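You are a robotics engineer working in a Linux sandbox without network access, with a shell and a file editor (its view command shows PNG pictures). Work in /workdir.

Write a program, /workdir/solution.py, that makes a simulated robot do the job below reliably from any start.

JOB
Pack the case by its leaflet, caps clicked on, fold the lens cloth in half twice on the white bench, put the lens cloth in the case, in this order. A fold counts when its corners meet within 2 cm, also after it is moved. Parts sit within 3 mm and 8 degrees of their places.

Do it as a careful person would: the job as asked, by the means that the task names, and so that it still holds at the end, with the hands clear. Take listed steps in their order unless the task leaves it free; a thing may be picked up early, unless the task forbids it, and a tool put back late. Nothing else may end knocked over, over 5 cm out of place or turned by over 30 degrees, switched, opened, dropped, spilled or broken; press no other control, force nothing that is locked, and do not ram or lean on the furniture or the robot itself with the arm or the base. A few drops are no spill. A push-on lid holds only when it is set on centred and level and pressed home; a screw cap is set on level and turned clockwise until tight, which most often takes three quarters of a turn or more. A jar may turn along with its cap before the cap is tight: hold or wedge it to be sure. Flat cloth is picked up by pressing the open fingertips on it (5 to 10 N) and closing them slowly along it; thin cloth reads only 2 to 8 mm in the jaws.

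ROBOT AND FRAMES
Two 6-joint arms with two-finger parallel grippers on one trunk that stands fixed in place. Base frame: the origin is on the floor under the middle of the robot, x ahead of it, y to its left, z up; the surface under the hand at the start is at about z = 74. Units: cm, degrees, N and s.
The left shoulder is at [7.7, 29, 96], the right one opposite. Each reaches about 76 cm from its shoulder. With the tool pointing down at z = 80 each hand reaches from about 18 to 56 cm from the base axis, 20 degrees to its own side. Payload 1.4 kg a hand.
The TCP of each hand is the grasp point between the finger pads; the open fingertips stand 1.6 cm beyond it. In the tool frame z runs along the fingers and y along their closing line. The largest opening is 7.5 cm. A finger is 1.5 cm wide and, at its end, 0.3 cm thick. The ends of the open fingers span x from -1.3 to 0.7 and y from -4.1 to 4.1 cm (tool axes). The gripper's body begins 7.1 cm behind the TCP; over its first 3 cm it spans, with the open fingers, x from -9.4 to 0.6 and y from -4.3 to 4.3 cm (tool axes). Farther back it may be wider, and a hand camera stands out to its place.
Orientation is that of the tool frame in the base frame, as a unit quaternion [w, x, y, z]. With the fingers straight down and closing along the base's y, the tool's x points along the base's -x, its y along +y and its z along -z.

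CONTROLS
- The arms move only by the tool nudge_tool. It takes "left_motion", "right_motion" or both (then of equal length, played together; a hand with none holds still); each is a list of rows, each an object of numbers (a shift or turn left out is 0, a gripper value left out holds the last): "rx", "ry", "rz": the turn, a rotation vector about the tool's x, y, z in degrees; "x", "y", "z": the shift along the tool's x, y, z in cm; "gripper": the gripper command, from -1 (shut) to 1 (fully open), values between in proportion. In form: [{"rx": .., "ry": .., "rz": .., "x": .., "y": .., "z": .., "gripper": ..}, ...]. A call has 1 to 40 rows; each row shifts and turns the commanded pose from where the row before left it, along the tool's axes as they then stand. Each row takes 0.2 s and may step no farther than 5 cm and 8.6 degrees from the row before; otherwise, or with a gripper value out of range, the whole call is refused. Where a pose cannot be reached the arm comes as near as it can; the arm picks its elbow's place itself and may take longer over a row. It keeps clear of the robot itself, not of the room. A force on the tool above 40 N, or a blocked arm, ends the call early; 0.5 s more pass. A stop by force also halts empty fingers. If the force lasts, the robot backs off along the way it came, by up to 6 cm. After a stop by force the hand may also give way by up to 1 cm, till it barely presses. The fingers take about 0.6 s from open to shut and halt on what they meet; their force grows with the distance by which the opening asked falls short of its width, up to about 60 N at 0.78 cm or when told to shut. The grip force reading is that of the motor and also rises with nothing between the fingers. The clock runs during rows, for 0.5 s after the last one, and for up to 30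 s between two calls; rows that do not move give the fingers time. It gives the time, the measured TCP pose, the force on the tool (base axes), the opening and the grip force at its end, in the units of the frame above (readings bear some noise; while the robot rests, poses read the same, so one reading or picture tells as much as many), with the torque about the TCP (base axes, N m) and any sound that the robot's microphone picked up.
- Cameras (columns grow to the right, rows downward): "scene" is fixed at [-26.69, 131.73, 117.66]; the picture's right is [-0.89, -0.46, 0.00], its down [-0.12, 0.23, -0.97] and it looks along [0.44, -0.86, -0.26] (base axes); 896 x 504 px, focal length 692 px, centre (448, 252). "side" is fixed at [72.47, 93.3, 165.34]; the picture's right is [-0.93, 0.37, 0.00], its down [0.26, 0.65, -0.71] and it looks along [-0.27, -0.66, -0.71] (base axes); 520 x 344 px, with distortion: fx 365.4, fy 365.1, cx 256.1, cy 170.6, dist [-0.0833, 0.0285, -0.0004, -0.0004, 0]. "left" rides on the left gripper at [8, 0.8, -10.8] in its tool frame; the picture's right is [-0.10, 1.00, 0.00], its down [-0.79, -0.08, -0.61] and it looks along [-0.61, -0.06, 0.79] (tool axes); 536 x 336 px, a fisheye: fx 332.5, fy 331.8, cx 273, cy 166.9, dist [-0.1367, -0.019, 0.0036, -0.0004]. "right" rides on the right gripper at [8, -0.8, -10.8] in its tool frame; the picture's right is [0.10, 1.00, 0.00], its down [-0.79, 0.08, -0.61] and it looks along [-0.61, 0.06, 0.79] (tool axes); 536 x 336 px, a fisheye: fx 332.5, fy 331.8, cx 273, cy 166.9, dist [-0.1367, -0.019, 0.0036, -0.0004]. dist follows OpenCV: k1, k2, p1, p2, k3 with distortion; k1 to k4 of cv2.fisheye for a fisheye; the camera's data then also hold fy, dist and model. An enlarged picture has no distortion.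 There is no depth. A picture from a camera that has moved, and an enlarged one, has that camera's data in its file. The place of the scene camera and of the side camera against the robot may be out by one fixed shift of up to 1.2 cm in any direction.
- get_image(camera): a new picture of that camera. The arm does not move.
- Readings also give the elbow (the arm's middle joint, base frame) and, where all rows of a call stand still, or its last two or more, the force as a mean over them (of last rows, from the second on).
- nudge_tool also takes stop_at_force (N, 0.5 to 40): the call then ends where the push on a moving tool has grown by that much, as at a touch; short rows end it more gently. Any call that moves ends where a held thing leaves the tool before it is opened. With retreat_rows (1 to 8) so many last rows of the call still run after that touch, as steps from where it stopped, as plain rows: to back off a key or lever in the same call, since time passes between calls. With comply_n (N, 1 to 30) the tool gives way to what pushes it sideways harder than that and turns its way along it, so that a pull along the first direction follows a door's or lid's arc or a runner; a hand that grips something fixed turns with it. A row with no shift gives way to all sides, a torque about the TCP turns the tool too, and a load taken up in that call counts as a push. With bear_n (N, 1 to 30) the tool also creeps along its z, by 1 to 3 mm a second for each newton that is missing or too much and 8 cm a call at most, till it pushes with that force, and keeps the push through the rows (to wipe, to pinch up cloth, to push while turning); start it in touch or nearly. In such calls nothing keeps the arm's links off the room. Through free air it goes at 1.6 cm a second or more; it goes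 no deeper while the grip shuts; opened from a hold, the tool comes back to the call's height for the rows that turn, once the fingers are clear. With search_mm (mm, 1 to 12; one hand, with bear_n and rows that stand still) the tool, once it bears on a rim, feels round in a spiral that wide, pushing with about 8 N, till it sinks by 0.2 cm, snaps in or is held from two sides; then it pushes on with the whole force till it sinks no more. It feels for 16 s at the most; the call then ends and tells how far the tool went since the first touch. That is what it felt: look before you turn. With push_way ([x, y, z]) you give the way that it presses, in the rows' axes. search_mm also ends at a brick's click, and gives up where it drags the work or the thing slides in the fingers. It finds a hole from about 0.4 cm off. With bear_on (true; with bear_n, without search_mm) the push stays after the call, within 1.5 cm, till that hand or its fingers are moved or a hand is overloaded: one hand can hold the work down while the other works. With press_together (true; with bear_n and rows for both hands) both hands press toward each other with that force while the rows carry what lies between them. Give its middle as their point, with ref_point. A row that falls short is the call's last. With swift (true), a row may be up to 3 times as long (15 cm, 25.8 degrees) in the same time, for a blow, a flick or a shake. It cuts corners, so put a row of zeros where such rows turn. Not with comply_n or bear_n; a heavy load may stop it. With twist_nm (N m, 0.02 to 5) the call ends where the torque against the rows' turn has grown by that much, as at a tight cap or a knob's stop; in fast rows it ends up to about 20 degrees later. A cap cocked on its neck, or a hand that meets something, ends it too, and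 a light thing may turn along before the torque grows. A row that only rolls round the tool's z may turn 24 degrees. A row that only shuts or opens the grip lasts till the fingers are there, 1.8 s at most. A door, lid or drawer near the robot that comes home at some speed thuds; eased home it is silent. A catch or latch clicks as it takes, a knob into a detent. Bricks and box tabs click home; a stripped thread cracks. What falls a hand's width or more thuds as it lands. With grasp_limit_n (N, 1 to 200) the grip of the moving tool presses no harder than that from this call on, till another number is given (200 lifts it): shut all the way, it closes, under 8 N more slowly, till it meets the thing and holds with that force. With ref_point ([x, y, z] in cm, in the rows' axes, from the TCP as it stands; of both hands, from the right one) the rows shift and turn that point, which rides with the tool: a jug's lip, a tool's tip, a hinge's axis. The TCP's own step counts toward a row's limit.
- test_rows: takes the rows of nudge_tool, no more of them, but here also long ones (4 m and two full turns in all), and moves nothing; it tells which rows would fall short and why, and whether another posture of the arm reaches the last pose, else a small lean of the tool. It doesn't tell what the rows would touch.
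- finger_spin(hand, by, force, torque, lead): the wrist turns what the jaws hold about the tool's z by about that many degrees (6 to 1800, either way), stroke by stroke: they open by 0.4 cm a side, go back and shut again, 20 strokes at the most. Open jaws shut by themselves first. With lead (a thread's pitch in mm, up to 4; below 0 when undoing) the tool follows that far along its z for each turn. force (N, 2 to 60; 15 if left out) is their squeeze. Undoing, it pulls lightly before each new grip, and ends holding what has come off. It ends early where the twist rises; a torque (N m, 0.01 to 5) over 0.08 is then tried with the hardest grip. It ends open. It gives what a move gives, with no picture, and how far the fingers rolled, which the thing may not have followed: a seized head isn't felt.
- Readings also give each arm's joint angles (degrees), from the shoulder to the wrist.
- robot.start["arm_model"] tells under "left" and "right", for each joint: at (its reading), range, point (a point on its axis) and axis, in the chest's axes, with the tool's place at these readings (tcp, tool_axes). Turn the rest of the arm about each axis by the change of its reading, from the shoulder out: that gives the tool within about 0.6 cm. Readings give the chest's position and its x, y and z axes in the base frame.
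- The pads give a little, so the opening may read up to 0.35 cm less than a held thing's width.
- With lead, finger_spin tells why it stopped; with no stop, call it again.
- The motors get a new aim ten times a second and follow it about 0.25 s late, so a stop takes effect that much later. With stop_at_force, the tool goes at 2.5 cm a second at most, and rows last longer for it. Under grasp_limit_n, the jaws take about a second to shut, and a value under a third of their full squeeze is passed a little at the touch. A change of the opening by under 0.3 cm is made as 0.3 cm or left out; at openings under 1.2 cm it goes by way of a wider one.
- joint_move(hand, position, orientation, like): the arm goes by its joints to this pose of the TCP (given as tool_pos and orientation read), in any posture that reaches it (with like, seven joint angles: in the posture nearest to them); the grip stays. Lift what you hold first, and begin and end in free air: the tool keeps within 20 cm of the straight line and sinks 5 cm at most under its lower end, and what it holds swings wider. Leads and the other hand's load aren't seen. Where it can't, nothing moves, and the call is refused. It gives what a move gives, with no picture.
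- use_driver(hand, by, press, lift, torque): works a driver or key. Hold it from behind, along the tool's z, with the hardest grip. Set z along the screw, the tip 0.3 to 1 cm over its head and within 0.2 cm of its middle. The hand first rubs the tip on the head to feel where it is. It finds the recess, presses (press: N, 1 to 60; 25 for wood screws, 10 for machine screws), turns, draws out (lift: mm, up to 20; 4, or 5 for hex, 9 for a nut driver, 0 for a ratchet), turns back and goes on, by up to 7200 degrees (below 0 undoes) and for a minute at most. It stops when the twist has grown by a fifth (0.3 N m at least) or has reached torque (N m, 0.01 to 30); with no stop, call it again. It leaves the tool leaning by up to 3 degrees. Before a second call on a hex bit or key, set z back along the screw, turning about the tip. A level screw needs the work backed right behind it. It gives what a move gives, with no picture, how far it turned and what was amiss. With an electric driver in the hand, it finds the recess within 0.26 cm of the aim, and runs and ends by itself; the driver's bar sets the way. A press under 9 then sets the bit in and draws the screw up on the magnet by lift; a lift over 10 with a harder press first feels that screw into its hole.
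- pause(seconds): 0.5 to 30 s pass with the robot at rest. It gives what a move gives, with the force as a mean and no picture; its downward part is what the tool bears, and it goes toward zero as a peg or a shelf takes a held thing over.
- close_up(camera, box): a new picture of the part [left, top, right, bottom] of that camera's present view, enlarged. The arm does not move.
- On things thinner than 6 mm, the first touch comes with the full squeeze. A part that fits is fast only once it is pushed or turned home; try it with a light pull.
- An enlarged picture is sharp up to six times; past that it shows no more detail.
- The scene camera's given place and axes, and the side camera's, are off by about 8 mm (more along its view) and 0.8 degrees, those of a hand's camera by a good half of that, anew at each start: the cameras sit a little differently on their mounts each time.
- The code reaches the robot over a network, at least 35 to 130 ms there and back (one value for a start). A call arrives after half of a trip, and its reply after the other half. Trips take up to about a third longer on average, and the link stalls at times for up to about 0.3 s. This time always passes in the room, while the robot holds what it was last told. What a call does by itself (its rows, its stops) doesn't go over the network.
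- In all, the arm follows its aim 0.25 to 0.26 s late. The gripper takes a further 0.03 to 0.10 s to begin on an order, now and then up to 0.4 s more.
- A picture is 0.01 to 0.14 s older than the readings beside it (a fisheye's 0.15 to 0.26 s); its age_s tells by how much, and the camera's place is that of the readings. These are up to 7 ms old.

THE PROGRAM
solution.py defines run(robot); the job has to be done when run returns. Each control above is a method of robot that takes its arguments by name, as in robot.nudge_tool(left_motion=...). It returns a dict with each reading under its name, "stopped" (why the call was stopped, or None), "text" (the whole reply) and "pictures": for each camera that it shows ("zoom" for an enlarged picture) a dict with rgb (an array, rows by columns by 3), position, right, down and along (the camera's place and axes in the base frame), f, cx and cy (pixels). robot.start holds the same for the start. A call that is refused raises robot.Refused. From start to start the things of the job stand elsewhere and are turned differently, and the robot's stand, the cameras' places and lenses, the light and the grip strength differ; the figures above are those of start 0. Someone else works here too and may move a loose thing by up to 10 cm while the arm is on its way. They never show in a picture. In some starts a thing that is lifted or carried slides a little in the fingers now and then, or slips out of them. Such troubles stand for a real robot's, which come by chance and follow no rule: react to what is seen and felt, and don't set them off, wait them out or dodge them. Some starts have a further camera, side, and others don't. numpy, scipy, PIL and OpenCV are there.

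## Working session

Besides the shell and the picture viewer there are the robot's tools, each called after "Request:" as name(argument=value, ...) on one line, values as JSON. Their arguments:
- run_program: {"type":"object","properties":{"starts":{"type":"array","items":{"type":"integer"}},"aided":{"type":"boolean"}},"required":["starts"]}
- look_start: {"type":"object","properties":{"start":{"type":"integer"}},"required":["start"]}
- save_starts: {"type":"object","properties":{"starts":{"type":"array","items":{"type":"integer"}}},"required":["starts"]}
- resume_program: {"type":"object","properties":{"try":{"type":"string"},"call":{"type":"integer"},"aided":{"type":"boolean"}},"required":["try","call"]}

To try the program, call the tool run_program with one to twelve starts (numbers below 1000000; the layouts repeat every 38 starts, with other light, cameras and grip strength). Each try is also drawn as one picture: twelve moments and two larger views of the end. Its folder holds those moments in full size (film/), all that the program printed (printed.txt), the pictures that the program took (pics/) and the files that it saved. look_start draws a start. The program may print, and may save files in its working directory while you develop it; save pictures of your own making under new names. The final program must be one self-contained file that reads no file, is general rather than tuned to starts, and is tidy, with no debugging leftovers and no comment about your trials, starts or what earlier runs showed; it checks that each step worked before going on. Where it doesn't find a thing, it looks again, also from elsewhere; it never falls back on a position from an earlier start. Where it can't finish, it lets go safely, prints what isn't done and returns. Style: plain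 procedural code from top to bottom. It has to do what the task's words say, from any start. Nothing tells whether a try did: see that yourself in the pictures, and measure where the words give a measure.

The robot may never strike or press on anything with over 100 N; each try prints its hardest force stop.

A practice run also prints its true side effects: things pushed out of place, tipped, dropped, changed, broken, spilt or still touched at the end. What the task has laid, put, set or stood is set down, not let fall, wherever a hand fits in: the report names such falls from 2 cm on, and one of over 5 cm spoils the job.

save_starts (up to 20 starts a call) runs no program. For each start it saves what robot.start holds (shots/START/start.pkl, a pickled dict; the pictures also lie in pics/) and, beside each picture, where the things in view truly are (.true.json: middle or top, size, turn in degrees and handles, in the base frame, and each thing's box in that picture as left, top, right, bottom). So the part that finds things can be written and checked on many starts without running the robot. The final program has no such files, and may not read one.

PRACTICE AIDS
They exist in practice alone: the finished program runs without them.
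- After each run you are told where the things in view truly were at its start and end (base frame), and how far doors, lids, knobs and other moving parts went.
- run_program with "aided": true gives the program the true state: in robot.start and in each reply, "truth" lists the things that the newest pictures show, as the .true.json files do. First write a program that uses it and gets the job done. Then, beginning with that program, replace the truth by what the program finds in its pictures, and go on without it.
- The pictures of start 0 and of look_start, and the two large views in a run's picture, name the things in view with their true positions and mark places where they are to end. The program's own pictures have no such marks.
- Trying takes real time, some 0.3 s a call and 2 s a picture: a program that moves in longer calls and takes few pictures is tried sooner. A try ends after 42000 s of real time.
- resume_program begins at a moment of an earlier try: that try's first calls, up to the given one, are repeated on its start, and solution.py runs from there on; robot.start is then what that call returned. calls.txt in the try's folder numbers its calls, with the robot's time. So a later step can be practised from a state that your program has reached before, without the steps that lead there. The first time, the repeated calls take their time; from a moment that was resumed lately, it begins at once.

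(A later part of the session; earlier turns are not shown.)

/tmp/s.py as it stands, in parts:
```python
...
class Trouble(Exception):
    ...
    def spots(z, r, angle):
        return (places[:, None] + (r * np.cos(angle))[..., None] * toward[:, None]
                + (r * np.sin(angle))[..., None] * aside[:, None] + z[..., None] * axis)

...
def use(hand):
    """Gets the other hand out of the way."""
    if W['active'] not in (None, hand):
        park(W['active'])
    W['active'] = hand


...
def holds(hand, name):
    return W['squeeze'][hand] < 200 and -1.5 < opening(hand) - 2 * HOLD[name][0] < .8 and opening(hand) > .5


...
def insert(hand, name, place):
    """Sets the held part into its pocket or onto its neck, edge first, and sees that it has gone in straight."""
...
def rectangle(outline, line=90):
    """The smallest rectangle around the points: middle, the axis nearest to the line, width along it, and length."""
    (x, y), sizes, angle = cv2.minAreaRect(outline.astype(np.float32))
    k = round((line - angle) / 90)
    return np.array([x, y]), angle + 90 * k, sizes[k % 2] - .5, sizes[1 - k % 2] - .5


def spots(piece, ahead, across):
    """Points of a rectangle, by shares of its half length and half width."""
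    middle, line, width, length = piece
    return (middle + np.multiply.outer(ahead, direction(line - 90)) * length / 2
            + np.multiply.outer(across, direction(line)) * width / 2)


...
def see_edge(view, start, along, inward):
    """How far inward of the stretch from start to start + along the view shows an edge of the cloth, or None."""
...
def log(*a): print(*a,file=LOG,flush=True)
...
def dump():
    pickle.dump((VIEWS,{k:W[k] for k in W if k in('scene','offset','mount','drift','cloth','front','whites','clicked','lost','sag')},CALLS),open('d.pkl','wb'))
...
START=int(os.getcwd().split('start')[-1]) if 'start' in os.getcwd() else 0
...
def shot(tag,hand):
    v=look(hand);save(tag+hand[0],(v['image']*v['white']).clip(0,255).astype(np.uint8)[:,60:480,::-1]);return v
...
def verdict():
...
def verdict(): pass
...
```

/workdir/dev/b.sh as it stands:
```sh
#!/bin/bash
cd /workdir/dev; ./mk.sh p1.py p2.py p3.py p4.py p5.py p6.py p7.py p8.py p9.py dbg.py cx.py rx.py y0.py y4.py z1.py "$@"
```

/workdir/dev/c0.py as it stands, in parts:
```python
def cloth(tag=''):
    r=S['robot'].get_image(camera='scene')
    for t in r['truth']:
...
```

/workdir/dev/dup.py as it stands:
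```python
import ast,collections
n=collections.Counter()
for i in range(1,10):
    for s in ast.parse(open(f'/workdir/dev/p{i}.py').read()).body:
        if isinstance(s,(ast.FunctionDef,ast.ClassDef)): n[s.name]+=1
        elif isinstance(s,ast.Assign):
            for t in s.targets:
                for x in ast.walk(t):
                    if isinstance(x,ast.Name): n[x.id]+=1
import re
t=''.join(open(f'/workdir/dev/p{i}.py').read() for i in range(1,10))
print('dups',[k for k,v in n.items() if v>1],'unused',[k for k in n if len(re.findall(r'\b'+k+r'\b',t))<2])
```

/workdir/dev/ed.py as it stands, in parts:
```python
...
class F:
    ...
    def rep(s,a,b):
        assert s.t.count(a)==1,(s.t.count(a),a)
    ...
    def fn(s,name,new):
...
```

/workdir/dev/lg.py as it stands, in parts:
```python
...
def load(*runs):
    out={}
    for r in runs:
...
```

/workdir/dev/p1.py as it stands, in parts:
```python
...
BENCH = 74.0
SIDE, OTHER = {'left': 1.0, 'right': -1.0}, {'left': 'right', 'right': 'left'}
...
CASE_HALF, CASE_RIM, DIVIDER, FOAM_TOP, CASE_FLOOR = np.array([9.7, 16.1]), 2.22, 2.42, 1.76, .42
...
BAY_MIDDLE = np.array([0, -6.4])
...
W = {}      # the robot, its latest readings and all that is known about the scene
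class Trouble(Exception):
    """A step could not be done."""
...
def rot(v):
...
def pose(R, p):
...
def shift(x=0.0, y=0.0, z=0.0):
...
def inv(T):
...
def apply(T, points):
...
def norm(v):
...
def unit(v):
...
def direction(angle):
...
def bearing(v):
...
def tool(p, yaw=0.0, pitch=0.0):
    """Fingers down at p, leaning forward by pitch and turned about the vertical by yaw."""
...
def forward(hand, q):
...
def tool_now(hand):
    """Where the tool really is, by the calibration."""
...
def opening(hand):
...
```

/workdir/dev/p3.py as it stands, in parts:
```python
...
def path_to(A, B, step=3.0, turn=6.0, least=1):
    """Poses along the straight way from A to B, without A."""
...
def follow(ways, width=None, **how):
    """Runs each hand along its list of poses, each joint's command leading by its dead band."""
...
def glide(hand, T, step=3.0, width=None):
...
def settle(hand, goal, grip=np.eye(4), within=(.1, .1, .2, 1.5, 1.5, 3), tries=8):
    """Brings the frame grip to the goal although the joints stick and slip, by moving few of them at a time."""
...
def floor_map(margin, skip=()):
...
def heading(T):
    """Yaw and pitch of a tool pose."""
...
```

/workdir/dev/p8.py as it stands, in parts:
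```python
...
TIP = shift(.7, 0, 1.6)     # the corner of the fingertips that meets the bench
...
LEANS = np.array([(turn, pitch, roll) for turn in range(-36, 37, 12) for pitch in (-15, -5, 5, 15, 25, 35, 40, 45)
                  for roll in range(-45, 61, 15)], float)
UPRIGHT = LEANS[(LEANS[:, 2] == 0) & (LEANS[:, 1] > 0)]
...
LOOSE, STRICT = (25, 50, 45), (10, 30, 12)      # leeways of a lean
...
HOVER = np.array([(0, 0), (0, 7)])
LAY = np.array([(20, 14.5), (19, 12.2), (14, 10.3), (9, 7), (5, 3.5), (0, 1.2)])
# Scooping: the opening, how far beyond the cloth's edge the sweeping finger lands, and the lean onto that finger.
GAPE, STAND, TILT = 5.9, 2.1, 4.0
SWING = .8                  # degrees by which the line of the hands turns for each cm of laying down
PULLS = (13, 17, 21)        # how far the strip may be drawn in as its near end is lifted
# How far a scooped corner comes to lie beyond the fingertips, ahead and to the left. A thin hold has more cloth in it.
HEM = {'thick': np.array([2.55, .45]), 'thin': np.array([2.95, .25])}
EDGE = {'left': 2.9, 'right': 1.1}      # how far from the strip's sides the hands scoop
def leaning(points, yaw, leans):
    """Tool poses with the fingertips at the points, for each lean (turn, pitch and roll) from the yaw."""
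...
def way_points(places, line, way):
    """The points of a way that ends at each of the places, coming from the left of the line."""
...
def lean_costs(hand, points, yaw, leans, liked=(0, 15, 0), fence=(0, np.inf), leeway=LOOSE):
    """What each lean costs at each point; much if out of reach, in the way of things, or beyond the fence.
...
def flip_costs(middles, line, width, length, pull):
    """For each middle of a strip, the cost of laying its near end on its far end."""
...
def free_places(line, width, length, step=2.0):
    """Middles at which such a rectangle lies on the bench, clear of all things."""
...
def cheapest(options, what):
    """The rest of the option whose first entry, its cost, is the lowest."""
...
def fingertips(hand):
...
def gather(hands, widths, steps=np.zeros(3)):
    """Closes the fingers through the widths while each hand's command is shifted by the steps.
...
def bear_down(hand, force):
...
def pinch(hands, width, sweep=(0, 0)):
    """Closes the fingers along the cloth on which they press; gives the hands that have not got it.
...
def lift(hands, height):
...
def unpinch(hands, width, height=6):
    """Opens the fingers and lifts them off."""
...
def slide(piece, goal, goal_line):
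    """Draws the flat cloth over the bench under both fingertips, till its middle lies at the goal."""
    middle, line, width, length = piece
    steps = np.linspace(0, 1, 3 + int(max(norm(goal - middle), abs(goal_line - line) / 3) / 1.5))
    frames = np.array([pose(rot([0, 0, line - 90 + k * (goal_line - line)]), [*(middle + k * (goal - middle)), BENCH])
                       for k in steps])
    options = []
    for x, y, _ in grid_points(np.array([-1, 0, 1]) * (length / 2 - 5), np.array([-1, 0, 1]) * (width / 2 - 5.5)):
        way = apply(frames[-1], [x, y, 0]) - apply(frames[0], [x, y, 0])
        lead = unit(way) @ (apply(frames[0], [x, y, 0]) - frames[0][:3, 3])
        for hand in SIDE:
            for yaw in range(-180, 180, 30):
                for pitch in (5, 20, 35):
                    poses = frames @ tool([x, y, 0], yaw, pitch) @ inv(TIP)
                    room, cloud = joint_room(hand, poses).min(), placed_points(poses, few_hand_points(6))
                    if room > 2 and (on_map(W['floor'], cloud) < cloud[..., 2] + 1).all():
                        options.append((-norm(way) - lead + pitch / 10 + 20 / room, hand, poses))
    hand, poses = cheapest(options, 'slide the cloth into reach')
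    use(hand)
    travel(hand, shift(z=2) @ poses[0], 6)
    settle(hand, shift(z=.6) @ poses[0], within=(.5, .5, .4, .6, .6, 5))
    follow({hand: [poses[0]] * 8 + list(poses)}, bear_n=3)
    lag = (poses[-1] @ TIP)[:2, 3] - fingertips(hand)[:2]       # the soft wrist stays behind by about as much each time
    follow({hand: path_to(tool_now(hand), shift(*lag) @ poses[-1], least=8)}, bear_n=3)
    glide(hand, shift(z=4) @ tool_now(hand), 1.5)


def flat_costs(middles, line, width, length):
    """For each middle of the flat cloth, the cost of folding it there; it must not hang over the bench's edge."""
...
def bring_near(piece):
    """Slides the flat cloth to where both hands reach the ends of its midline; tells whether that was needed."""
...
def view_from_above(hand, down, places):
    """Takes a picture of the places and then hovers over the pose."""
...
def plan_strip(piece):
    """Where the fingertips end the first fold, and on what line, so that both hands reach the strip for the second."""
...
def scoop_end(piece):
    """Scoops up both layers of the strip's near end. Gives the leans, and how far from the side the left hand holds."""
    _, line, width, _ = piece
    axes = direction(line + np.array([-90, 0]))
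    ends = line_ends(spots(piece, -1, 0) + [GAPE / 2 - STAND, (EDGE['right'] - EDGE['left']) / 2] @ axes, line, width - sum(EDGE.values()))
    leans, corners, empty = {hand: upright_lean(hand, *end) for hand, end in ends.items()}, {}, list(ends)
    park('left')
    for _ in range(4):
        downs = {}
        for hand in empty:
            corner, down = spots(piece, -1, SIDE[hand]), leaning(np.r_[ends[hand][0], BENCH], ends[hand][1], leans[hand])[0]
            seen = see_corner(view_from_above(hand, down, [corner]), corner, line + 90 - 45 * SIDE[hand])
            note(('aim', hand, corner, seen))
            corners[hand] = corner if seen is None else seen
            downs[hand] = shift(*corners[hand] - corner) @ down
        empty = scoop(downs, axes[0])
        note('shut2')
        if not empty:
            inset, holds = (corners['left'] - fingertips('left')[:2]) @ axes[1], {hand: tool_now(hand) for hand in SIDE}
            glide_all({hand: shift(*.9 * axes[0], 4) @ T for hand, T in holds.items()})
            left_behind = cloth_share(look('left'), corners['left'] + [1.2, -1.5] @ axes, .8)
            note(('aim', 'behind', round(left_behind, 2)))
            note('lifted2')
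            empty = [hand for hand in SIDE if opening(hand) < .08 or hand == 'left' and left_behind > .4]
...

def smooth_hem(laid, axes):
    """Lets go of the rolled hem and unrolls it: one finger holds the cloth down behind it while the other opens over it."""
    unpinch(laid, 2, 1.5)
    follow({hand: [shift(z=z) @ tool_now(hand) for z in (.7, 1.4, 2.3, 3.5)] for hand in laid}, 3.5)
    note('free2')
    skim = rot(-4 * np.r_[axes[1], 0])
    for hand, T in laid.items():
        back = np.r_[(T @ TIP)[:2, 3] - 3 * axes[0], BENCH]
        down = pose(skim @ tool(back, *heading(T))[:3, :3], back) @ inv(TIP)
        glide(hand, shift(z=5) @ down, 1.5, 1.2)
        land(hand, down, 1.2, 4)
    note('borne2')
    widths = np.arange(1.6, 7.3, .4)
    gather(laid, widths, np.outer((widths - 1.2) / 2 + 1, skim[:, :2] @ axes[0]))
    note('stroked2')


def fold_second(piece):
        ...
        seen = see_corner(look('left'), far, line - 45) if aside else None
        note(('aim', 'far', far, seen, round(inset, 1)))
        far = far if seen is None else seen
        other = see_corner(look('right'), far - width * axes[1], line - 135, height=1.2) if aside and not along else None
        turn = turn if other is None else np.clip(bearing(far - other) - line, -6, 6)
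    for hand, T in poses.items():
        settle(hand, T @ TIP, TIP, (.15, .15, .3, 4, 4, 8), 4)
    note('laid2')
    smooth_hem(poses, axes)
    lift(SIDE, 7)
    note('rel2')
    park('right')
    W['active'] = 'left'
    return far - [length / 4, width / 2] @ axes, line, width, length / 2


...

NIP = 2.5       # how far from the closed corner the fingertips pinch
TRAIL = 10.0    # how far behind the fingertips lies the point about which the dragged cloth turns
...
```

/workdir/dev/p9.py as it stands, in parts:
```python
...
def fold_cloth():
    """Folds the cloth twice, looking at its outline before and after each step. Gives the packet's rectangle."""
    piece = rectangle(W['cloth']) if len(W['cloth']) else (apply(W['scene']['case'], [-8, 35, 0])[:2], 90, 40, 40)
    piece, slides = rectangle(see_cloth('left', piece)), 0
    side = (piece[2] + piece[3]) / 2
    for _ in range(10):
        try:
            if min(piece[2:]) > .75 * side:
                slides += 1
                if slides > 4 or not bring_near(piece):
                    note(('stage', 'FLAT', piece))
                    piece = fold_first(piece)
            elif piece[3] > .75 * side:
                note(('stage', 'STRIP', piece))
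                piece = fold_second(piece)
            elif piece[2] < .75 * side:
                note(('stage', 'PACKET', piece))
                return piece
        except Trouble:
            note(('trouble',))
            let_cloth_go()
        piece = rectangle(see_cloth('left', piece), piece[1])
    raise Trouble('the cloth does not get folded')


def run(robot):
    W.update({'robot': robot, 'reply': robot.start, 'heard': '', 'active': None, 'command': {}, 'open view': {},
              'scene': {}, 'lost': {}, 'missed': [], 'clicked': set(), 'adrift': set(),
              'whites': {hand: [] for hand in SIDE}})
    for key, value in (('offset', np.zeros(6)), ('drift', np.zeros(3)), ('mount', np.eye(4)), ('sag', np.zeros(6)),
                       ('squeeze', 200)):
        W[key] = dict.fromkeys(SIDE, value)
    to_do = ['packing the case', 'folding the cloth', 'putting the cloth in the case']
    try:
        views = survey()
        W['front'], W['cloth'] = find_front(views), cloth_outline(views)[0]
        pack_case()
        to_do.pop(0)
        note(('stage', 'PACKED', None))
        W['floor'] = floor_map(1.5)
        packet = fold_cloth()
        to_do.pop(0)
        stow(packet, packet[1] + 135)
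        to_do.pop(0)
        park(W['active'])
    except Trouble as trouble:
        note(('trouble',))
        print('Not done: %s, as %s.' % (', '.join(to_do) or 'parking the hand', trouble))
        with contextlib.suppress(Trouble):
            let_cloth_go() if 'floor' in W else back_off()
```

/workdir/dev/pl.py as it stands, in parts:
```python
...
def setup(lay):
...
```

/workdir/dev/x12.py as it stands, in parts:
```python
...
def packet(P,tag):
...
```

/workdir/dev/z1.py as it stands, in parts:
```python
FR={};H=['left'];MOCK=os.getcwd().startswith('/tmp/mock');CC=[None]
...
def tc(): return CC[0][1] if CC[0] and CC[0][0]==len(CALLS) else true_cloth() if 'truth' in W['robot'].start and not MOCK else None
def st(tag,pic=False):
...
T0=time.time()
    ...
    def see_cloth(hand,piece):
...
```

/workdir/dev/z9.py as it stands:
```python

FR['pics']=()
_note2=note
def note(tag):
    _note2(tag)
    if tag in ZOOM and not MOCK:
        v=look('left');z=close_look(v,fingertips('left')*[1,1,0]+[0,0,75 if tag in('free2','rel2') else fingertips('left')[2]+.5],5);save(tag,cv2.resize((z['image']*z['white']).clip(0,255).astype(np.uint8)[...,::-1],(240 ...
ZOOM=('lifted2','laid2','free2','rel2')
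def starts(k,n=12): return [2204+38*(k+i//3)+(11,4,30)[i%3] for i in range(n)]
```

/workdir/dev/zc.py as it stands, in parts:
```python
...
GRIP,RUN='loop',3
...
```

View /workdir/v/a.png

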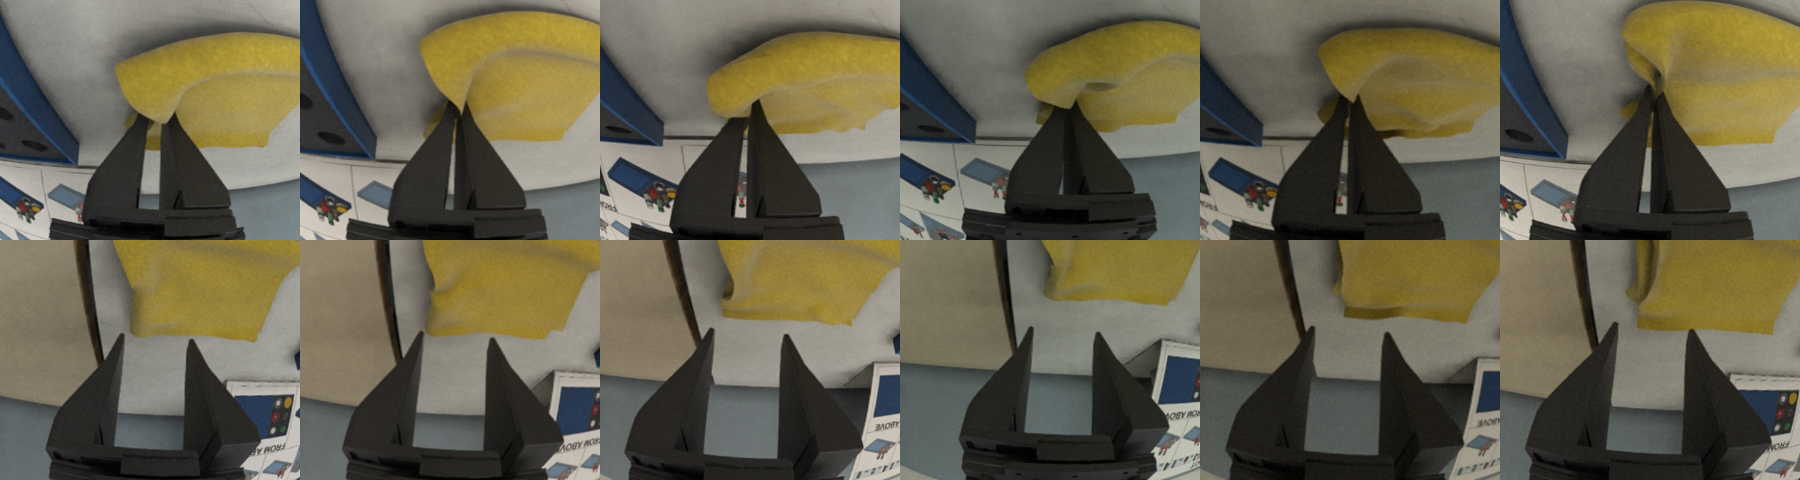

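```bash
cd /workdir/dev; cp p8.py p8_v16.py; cat ed.py; cat > pk.py <<'E'
from pl import *
import pl,pickle
out={}
for lay in range(int(sys.argv[1]),38,2):
    p=setup(lay);G=[];pl.slide=lambda p,g,l:G.append((g,l));bring_near(p);c=W['scene']['case'][:2,3]
    if G: p=(*G[0],28.,28.)
    goal,gl=plan_strip(p);W['floor']=floor_map(.8);s=(goal+4.7*direction(gl+90),gl+90,14.,28.)
    pull=min(PULLS,key=lambda q:flip_costs(s[0][None],*s[1:],q)[0]);ax=direction(s[1]+np.array([-90,0]))
    m=spots(s,1,1)+[-pull,2.4]@ax-[7,7]@ax;out[lay]=(m,s[1],14.,14.);print(lay,c.round(),m,m-c,s[1],pull,flush=True)
pickle.dump(out,open('pk%s.pkl'%sys.argv[1],'wb'))
E
(OMP_NUM_THREADS=1 python3 pk.py 0 > /tmp/a0 & OMP_NUM_THREADS=1 python3 pk.py 1 > /tmp/a1; wait); sort -k2,2 -k3,3 /tmp/a0 /tmp/a1 | sed 's/  */ /g' | sort -t'[' -k2,2
```

```text
import sys
class F:
    def __init__(s,p): s.p='/workdir/dev/'+p;s.t=open(s.p).read()
    def rep(s,a,b):
        assert s.t.count(a)==1,(s.t.count(a),a)
        s.t=s.t.replace(a,b);open(s.p,'w').write(s.t);return s
    def fn(s,name,new):
        a=s.t.index('def %s('%name);b=s.t.find('\n\n\n',a);b=len(s.t) if b<0 else b
        s.t=s.t[:a]+new.strip('\n')+(s.t[b:] or '\n');open(s.p,'w').write(s.t)
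    def add(s,new): s.t=s.t.rstrip('\n')+'\n\n\n'+new.strip('\n')+'\n\n\n';open(s.p,'w').write(s.t)
29 [ 48. -10.] [30.5 27.8] [-17.5 37.3] 110 17
17 [ 48. -14.] [32. 23.3] [-16. 37.8] 110 17
2 [ 48. -14.] [32. 23.3] [-16. 37.8] 110 17
19 [ 48. -20.] [35.7 18.7] [-12.3 38.2] 110 13
21 [ 48. -20.] [35.7 18.7] [-12.3 38.2] 110 13
28 [ 48. -24.] [35.7 14.2] [-12.3 38.7] 110 13
37 [ 48. -24.] [35.7 14.2] [-12.3 38.7] 110 13
26 [ 48. -30.] [35.7 9.7] [-12.3 39.2] 110 13
24 [ 53. -10.] [35.7 20.9] [-17.3 30.4] 90 17
27 [ 53. -10.] [35.7 20.9] [-17.3 30.4] 90 17
3 [ 53. -14.] [35.4 25.1] [-17.6 39.6] 100 17
5 [ 53. -14.] [35.4 25.1] [-17.6 39.6] 100 17
20 [ 53. -20.] [36.2 17.2] [-16.8 36.7] 110 13
35 [ 53. -20.] [36.2 17.2] [-16.8 36.7] 110 13
36 [ 53. -20.] [36.2 17.2] [-16.8 36.7] 110 13
4 [ 53. -20.] [36.2 17.2] [-16.8 36.7] 110 13
11 [ 53. -24.] [36.2 12.7] [-16.8 37.2] 110 13
16 [ 53. -24.] [36.2 12.7] [-16.8 37.2] 110 13
22 [ 53. -24.] [36.2 12.7] [-16.8 37.2] 110 13
30 [ 53. -24.] [36.2 12.7] [-16.8 37.2] 110 13
1 [ 58. -10.] [40.2 20.9] [-17.8 30.4] 90 13
13 [ 58. -10.] [40.2 20.9] [-17.8 30.4] 90 13
8 [ 58. -10.] [40.2 20.9] [-17.8 30.4] 90 13
0 [ 58. -14.] [40.2 20.9] [-17.8 35.4] 90 13
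12 [ 58. -14.] [40.2 20.9] [-17.8 35.4] 90 13
23 [ 58. -14.] [40.2 20.9] [-17.8 35.4] 90 13
15 [ 58. -20.] [40.2 20.9] [-17.8 40.4] 90 13
18 [ 58. -20.] [40.2 20.9] [-17.8 40.4] 90 13
34 [ 58. -20.] [40.2 20.9] [-17.8 40.4] 90 13
9 [ 58. -20.] [40.2 20.9] [-17.8 40.4] 90 13
33 [ 58. -24.] [40.2 14.9] [-17.8 39.4] 90 13
7 [ 58. -30.] [40.2 13.4] [-17.8 42.9] 90 13
10 [ 63. -10.] [44.2 20.9] [-18.8 30.4] 90 17
14 [ 63. -14.] [45.2 19.4] [-17.8 33.9] 90 13
25 [ 63. -14.] [45.2 19.4] [-17.8 33.9] 90 13
32 [ 63. -14.] [45.2 19.4] [-17.8 33.9] 90 13
6 [ 63. -14.] [45.2 19.4] [-17.8 33.9] 90 13
31 [ 63. -30.] [45.2 14.9] [-17.8 44.4] 90 13
```

```bash
cd /workdir/dev; cat > /tmp/e.py <<'E'
import sys;sys.path.insert(0,'/workdir/dev')
from ed import F
f=F('p8.py')
f.rep("""# Scooping: the opening, how far beyond the cloth's edge the sweeping finger lands, and the lean onto that finger.
GAPE, STAND, TILT = 5.9, 2.1, 4.0
""","")
f.rep("HEM = {'thick': np.array([2.55, .45]), 'thin': np.array([2.95, .25])}","HEM = {'thick': np.array([3.2, .35]), 'thin': np.array([3.6, .2])}")
f.fn('land','''
def land(hand, down, width, force, start=(0, 0, .8)):
    """Presses the open fingertips on the cloth at the pose, coming straight from a start that is given from there."""
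    glide(hand, shift(*start) @ down, 1.5, width)
    settle(hand, shift(*start) @ down, within=(.15, .15, .4, .7, .7, 3))
    glide(hand, shift(z=-.2) @ down, .4)
    bear_down(hand, force)
''')
f.fn('scoop','''
def scoop(downs, inward, width, tilt):
    """Gathers all layers at an edge of the cloth: one finger sweeps in over the bench while the other stays on the cloth.

    The hands lean onto the sweeping finger by the tilt.
    """
    for hand, down in downs.items():
        tip = (down @ TIP)[:3, 3]
        land(hand, pose(rot(tilt * np.r_[inward[1], -inward[0], 0]), tip) @ shift(*-tip) @ down, width, 6)
    note('landed2')
    return pinch(downs, width, inward)
''')
f.rep("[GAPE / 2 - STAND, (EDGE","[.85, (EDGE").rep("scoop(downs, axes[0])","scoop(downs, axes[0], 5.9, 4)")
f.rep("""    lag = (poses[-1] @ TIP)[:2, 3] - fingertips(hand)[:2]       # the soft wrist stays behind by about as much each time
    follow({hand: path_to(tool_now(hand), shift(*lag) @ poses[-1], least=8)}, bear_n=3)
""","""    lag = (poses[-1] @ TIP)[:2, 3] - fingertips(hand)[:2]       # the soft wrist stays behind by about as much each time
    follow({hand: path_to(tool_now(hand), shift(*unit(lag) * min(norm(lag), 2)) @ poses[-1], least=8)}, bear_n=3)
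    note(('aim', 'slide', hand, piece, goal, goal_line, (poses[0] @ TIP)[:2, 3] - middle, lag, (poses[-1] @ TIP)[:2, 3] - fingertips(hand)[:2]))
""")
f.rep("Draws the flat cloth over","Draws the cloth over")
f.fn('bring_near','''
def bring_near(piece, effort):
    """Slides the flat cloth to where both hands reach the ends of its midline, if that is worth the effort."""
    middle, line, width, length = piece
    options = [(flat_costs(*piece)[0] - effort, middle, line)]
    for goal_line in range(70, 111, 10):
        middles = free_places(goal_line, width - 1, length - 1, 1.5)
        gap = middles[:, 1] - abs(direction(goal_line)) @ [length, width] / 2 - W['scene']['case'][1, 3] - CASE_HALF[1]
        cost = flat_costs(middles, goal_line, width, length) + norm(middles - middle) / 40 + np.exp(-gap / 1.5)
        options += [(c + abs(goal_line - line) / 100, m, goal_line) for c, m in zip(cost, middles)]
    goal, goal_line = cheapest(options, 'reach the cloth with both hands')
    note(('aim', 'near', piece, goal, goal_line, W['front']))
    if goal is not middle:
        slide(piece, goal, goal_line)
    return goal is not middle
''')
f.fn('smooth_hem','''
def stroke(laid, axes, back, run, height):
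    """Sets the fingers down back from each pose and opens the front one over the hem while the other holds the cloth.

    They come down from the height over the length of the run, and on the way they brush the top layer forward.
    """
    skim, start = rot(-4 * np.r_[axes[1], 0]), np.r_[-run * axes[0], height]
    for hand, T in laid.items():
        place = np.r_[(T @ TIP)[:2, 3] - back * axes[0], BENCH]
        down = pose(skim @ tool(place, *heading(T))[:3, :3], place) @ inv(TIP)
        glide(hand, shift(*start[:2], 5) @ down, 1.5, 1.2)
        land(hand, down, 1.2, 4, start)
    note('borne2')
    widths = np.arange(1.6, 7.3, .4)
    gather(laid, widths, np.outer((widths - 1.2) / 2 + 1, skim[:, :2] @ axes[0]))
    lift(laid, 7)
    note('stroked2')


def smooth_hem(laid, axes):
    """Lets go of the rolled hem and unrolls it; at the loose corners the top layer is then brushed up to the next."""
    unpinch(laid, 2, 1.5)
    follow({hand: [shift(z=z) @ tool_now(hand) for z in (.7, 1.4, 2.3, 3.5)] for hand in laid}, 3.5)
    note('free2')
    stroke(laid, axes, 3, 0, .8)
    stroke({'left': laid['left']}, axes, 2.3, RUN, 1.7)
''')
f.rep("    smooth_hem(poses, axes)\n    lift(SIDE, 7)\n","    smooth_hem(poses, axes)\n")
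i=f.t.index("NIP = 2.5");f.t=f.t[:i]+'''RUN = 4.7
GRIP = np.array([0, -4.2])      # where the fingertips hold the packet's creased side, ahead and to the left of its middle
TRAIL = 9.5     # how far behind the fingertips lies the point about which the dragged packet turns
LANE = -21.5    # the x, in the case's frame, along which it passes the case


def drag_way(piece):
    """Points of the fingertips and yaws that draw the packet along the front of the case and over it into the bay."""
    case, askew = W['scene']['case'], bearing(GRIP)
    behind, course = TRAIL - norm(GRIP), piece[1] - 90 + askew
    pivot = apply(inv(case), np.r_[piece[0] - behind * direction(course), BENCH])[:2]
    end = BAY_MIDDLE - behind * direction(askew + 90)
    stations = [(LANE, min(pivot[1] - 8, CASE_HALF[1] + 10)), (LANE, end[1]), end]
    stations = stations[2 if pivot[1] < end[1] + 5 else 1 if pivot[1] < CASE_HALF[1] + 10 else 0:]
    pivots, courses = [pivot], [course - bearing(case[:, 0])]
    for station in stations + [end + .1 * direction(askew + 90)]:
        turn = (bearing(station - pivots[-1]) - courses[-1] + 180) % 360 - 180
        swing, run = 1 + int(abs(turn) / 9), 1 + int(norm(station - pivots[-1]) / 2)
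        pivots += [pivots[-1]] * swing + list(np.linspace(pivots[-1], station, run + 1)[1:])
        courses += list(courses[-1] + turn * np.minimum(np.arange(1, swing + run + 1) / swing, 1))
    xy = np.array(pivots) + TRAIL * direction(np.array(courses))
    heights = np.interp((abs(xy) - CASE_HALF).max(1), [4, 8], [CASE_RIM + 1.5, 1.6])
    return apply(case, np.c_[xy, heights]), np.array(courses) + bearing(case[:, 0]) - askew


def take_costs(middles, line):
    """What each upright lean costs the right hand for scooping the creased side of a packet at each of the middles."""
    places = middles + (GRIP - [0, 2]) @ direction(line + np.array([-90, 0]))
    return lean_costs('right', way_points(places, 0, HOVER), line - 90, UPRIGHT, (0, 20, 0), leeway=STRICT).mean(1)


def drag_to_bay(piece):
    """Scoops up the packet's creased side and draws it toward the bay for as long as it holds. Gives where it is left."""
    middle, line, width, length = piece
    axes = direction(line + np.array([-90, 0]))
    edge = middle + [GRIP[0], -width / 2] @ axes
    lean = cheapest(zip(take_costs(middle, line)[0], UPRIGHT), 'take the folded cloth')[0]
    down, poses = leaning(np.r_[edge + .85 * axes[1], BENCH], line - 90, lean)[0], []
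    points, yaws = drag_way(piece)
    for point, yaw in zip(points, yaws):
        lean = cheapest(zip(lean_costs('right', point[None], yaw, LEANS, lean * [0, 1, 0])[0], LEANS), 'bring the cloth to the bay')[0]
        poses.append(leaning(point, yaw, lean)[0])
    note(('drag', piece, heading(down), lean, len(poses)))
    use('right')
    inward = see_edge(view_from_above('right', down, [edge]), edge - 2 * axes[0], 4 * axes[0], axes[1])
    note(('aim', 'edge', inward))
    if not scoop({'right': shift(*(inward or 0) * axes[1]) @ down}, axes[1], 4.7, 6):
        note('nipped')
        way = sum((path_to(A, B, 1.5, 5) for A, B in zip([tool_now('right')] + poses, poses)), [])
        for i in range(0, len(way), 12):
            if not follow({'right': way[i:i + 12]}) or opening('right') < .08:
                break
            note('dragged')
        glide('right', shift(z=BENCH + 1.5 - fingertips('right')[2]) @ tool_now('right'), .6)
        line = yaws[norm(points[:, :2] - fingertips('right')[:2]).argmin()] + 90
        middle = fingertips('right')[:2] - GRIP @ direction(line + np.array([-90, 0]))
    unpinch(['right'], 3)
    note('left')
    return middle, line, width, length


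def stow(piece):
    """Slides the packet into the right hand's reach and drags it on, till it is seen in the bay."""
    case, size = W['scene']['case'], max(piece[2:])
    for attempt in range(7):
        middle, line, width, length = piece
        if take_costs(middle, line).min() > 1 + 2 * attempt and middle[1] > case[1, 3] + CASE_HALF[1]:
            middles = free_places(90, width + 4, length + 2, 1.5)
            middles = middles[middles[:, 1] > case[1, 3] + CASE_HALF[1] + 6]
            cost = take_costs(middles + [0, 2], 90).min(1) + take_costs(middles - [1.5, 0], 90).min(1)
            goal = cheapest(zip(cost + norm(middles - apply(case, [LANE + 1, 27, 0])[:2]) / 20, middles), 'take the folded cloth')[0]
            slide(piece, goal, 90)
            note('slid2')
            piece = goal, 90, width, length
        else:
            piece = drag_to_bay(piece)
        piece = rectangle(see_cloth(W['active'], piece), piece[1])
        off = apply(inv(case), [*piece[0], BENCH])[:2] - BAY_MIDDLE
        note(('aim', 'bay', off, piece[1:]))
        if max(piece[2:]) > 1.5 * size:
            raise Trouble('the cloth has come unfolded')
        if (abs(off) < 3).all():
            return
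    raise Trouble('the cloth does not get into the bay')
'''
open(f.p,'w').write(f.t)
g=F('p9.py')
g.rep("stow(packet, packet[1] + 135)","stow(packet)").rep("not bring_near(piece)","not bring_near(piece, .8 * slides)")
E
python3 /tmp/e.py; grep -n "GAPE\|STAND\b\|TILT" p8.py; cat > ps.py <<'E'
from pl import *
import pl,pickle
P={**pickle.load(open('pk0.pkl','rb')),**pickle.load(open('pk1.pkl','rb'))};pl.GRIP=np.array([float(sys.argv[1]),-4.2])
class Done(Exception): pass
for lay in (29,2,19,28,26,24,3,4,11,1,0,9,33,7,10,6,31):
    setup(lay);W['floor']=floor_map(.8);c=W['scene']['case'][:2,3];W['active']='left';S=[];C=[]
    def note(t):
        if t[0]=='cost': C.append(t[1:])
        if t[0]=='drag': print(lay,c.round(),'slides',*S,'take',[k for w,k in C if 'take' in w],t[2],'way',max(k for w,k in C if 'bay' in w),np.argmax([k for w,k in C if 'bay' in w]),t[4],'end',t[3],'minx',drag_way(t[1])[0][:,0].min().round(1)-c[0].round());raise Done
    pl.note=note;pl.slide=lambda p,g,l:S.append(g-c);pl.see_cloth=lambda h,p:spots((*p[:2],14.5,14.5),np.array([-1,-1,1,1]),np.array([-1,1,1,-1]))
    try: stow(P[lay])
    except Done: pass
    except Trouble as e: print(lay,c.round(),S,e,C[-3:],len(C))
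E
(OMP_NUM_THREADS=1 python3 ps.py 0 > /tmp/a0 2>&1 & OMP_NUM_THREADS=1 python3 ps.py 2.5 > /tmp/a1 2>&1; wait); cat /tmp/a0; echo; cat /tmp/a1 | sed 's/np.float64//g'
```

```text
29 [ 48. -10.] slides [-14.8  26.5] take [np.float64(0.3), np.float64(0.0)] [-0. 25.] way 0.1 2 55 end [ 0. -5.  0.] minx -27.6
2 [ 48. -14.] slides take [np.float64(0.1)] [20. 25.] way 0.2 1 55 end [ 0. -5.  0.] minx -23.5
19 [ 48. -20.] slides take [np.float64(0.0)] [20. 25.] way 0.1 4 58 end [ 0. -5.  0.] minx -25.3
28 [ 48. -24.] slides take [np.float64(0.0)] [20. 25.] way 0.0 0 58 end [ 0. -5.  0.] minx -25.2
26 [ 48. -30.] slides take [np.float64(0.0)] [20. 25.] way 0.0 0 58 end [ 0. -5.  0.] minx -25.1
24 [ 53. -10.] slides take [np.float64(0.1)] [-0. 25.] way 0.3 2 52 end [  0.  15. -15.] minx -25.3
3 [ 53. -14.] slides take [np.float64(0.3)] [10. 35.] way 0.3 2 55 end [  0.   5. -15.] minx -23.0
4 [ 53. -20.] slides take [np.float64(0.0)] [20. 25.] way 0.1 4 54 end [  0.   5. -15.] minx -23.3
11 [ 53. -24.] slides take [np.float64(0.0)] [20. 25.] way 0.1 52 55 end [0. 5. 0.] minx -23.2
1 [ 58. -10.] slides take [np.float64(0.3)] [-0. 35.] way 0.1 2 52 end [  0.  35. -15.] minx -24.9
0 [ 58. -14.] slides take [np.float64(0.3)] [-0. 35.] way 0.1 2 52 end [  0.  35. -15.] minx -23.799999999999997
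9 [ 58. -20.] slides take [np.float64(0.3)] [-0. 35.] way 0.1 2 54 end [  0.  35. -15.] minx -23.299999999999997
33 [ 58. -24.] slides take [np.float64(0.0)] [-0. 25.] way 0.1 48 54 end [  0.  25. -15.] minx -23.4
7 [ 58. -30.] slides take [np.float64(0.0)] [-0. 25.] way 0.2 53 56 end [  0.  25. -15.] minx -23.1
10 [ 63. -10.] slides take [np.float64(0.5)] [-0. 40.] way 0.4 45 49 end [-12.  45. -15.] minx -24.1
6 [ 63. -14.] slides take [np.float64(0.4)] [-0. 35.] way 0.4 47 51 end [  0.  40. -30.] minx -24.1
31 [ 63. -30.] slides take [np.float64(0.1)] [-0. 25.] way 0.4 50 54 end [  0.  15. -30.] minx -23.0

29 [ 48. -10.] slides take [(0.5)] [20. 40.] way 0.4 3 59 end [ 0. 15.  0.] minx -21.8
2 [ 48. -14.] slides take [(0.3)] [20. 35.] way 0.2 2 60 end [0. 5. 0.] minx -22.7
19 [ 48. -20.] slides take [(0.1)] [20. 25.] way 0.2 8 64 end [0. 5. 0.] minx -24.9
28 [ 48. -24.] slides take [(0.0)] [20. 25.] way 0.1 8 64 end [0. 5. 0.] minx -24.8
26 [ 48. -30.] slides take [(0.0)] [20. 25.] way 0.1 8 64 end [0. 5. 0.] minx -24.7
24 [ 53. -10.] slides take [(0.2)] [-0. 25.] way 0.2 3 56 end [ 0. 45.  0.] minx -23.6
3 [ 53. -14.] slides take [(0.5)] [10. 40.] way 0.2 4 59 end [ 0. 35.  0.] minx -22.0
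4 [ 53. -20.] slides take [(0.0)] [20. 25.] way 0.1 57 59 end [ 0. 25.  0.] minx -22.3
11 [ 53. -24.] slides take [(0.0)] [20. 25.] way 0.1 54 60 end [ 0. 25.  0.] minx -22.3
1 [ 58. -10.] slides take [(0.4)] [-0. 35.] way 0.2 5 56 end [  0.  45. -15.] minx -23.0
0 [ 58. -14.] slides take [(0.4)] [-0. 35.] way 0.2 5 57 end [  0.  45. -15.] minx -22.5
9 [ 58. -20.] slides take [(0.4)] [-0. 35.] way 0.1 0 59 end [  0.  45. -15.] minx -22.200000000000003
33 [ 58. -24.] slides take [(0.0)] [-0. 25.] way 0.2 56 58 end [  0.  35. -15.] minx -22.200000000000003
7 [ 58. -30.] slides take [(0.0)] [-0. 25.] way 0.2 58 60 end [  0.  25. -15.] minx -22.1
10 [ 63. -10.] slides take [(0.7)] [-0. 45.] way 0.4 51 54 end [  0.  45. -30.] minx -21.9
6 [ 63. -14.] slides take [(0.5)] [-0. 40.] way 0.4 53 56 end [-12.  45. -15.] minx -22.6
31 [ 63. -30.] slides take [(0.3)] [-0. 35.] way 0.5 58 61 end [  0.  35. -30.] minx -22.1
```

```bash
cd /workdir/dev; cat > zd.py <<'E'

CNT={}
def lg(tag):
    r=tc()
    if r is None: return
    CNT[tag]=CNT.get(tag,0)+1
    a=FR.get('u',np.array([1.,0]));u,v,z=r[:,:2]@a,r[:,:2]@[-a[1],a[0]],r[:,2]
    log('LG',tag+'_%d'%CNT[tag],*np.round([(u[1]+u[2]-u[0]-u[3])/2,(v[1]+v[2]-v[0]-v[3])/2,u[1]-u[2],v[1]-v[2],u[0]-u[3],v[0]-v[3],z[1]-z[3],z[2]-z[3],norm(r[:,None]-r[None]).max()],2))
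_note5=note
ZOOM=()
def note(tag):
    if type(tag)==tuple:
        _note5(tag)
        if tag[:2]==('stage','PACKET') if tag[0]=='stage' else 0: FR['follow']=0;lg('free')
        return
    if tag in('nipped','dragged','left'): FR['u']=direction(heading(tool_now('right'))[0])
    _note5(tag)
    if tag in('stroked2','slid2','nipped','dragged','left'): lg(tag)
    if not MOCK and (tag=='left' or tag=='dragged' and CNT.get(tag) in(1,5,6)): shot(tag,'right')
E
cat > v.py <<'E'

L=[11,4,30,0,19,3,6,9,28,24,33,31]
S=[3686+l for l in L]
VAR={s:dict(GRIP=np.array([(0,2.5)[i%2],-4.2])) for i,s in enumerate(S)}
E
python3 -c "
print(3686%38,[3686+l for l in [11,4,30,0,19,3,6,9,28,24,33,31]])"
cat > z2.py <<'E'

_run=run
VAR={}
def run(robot):
    globals().update(VAR.get(START,{}))
    if START in VAR: print(VAR[START])
    try: _run(robot)
    except Exception: log(traceback.format_exc());print('CRASH',traceback.format_exc()[-200:])
    log('END',len(CALLS),W['reply']['time_s'],round(time.time()-T0))
    if 'truth' in robot.start and not MOCK: verdict();st('end')
    dump()
E
./b.sh z2.py z9.py zd.py v.py; python3 dup.py; timeout 550 python3 mock.py 11 6; tail -22 /tmp/mock/log.txt | cut -c1-200
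```

```text
0 [3697, 3690, 3716, 3686, 3705, 3689, 3692, 3695, 3714, 3710, 3719, 3717]
dups [] unused []
MOCK 11 done 115 calls 286 s sim 67 s real
Not done: folding the cloth, putting the cloth in the case, as the cloth does not get folded.
MOCK 6 done 87 calls 214 s sim 136 s real
STAGE FLAT call 81 147.5999999999999 92 (array([48.5, 21.5]), 90.0, 28.19999885559082, 28.199996948242188)
cost lay down the folded cloth 0.7
cost look at the cloth 0.7
aim right None None None
  TROUBLE Trouble: the cloth is not where it was
STAGE FLAT call 89 163.7999999999992 103 (array([48.5, 21.5]), 90.0, 28.19999885559082, 28.199996948242188)
cost lay down the folded cloth 0.7
cost look at the cloth 0.7
aim right None None None
  TROUBLE Trouble: the cloth is not where it was
STAGE FLAT call 97 179.99999999999847 114 (array([48.5, 21.5]), 90.0, 28.19999885559082, 28.199996948242188)
cost lay down the folded cloth 0.7
cost look at the cloth 0.7
aim right None None None
  TROUBLE Trouble: the cloth is not where it was
STAGE FLAT call 105 196.19999999999774 125 (array([48.5, 21.5]), 90.0, 28.19999885559082, 28.199996948242188)
cost lay down the folded cloth 0.7
cost look at the cloth 0.7
aim right None None None
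  TROUBLE Trouble: the cloth is not where it was
  TROUBLE Trouble: the cloth does not get folded
END 115 213.799999999997 136
```

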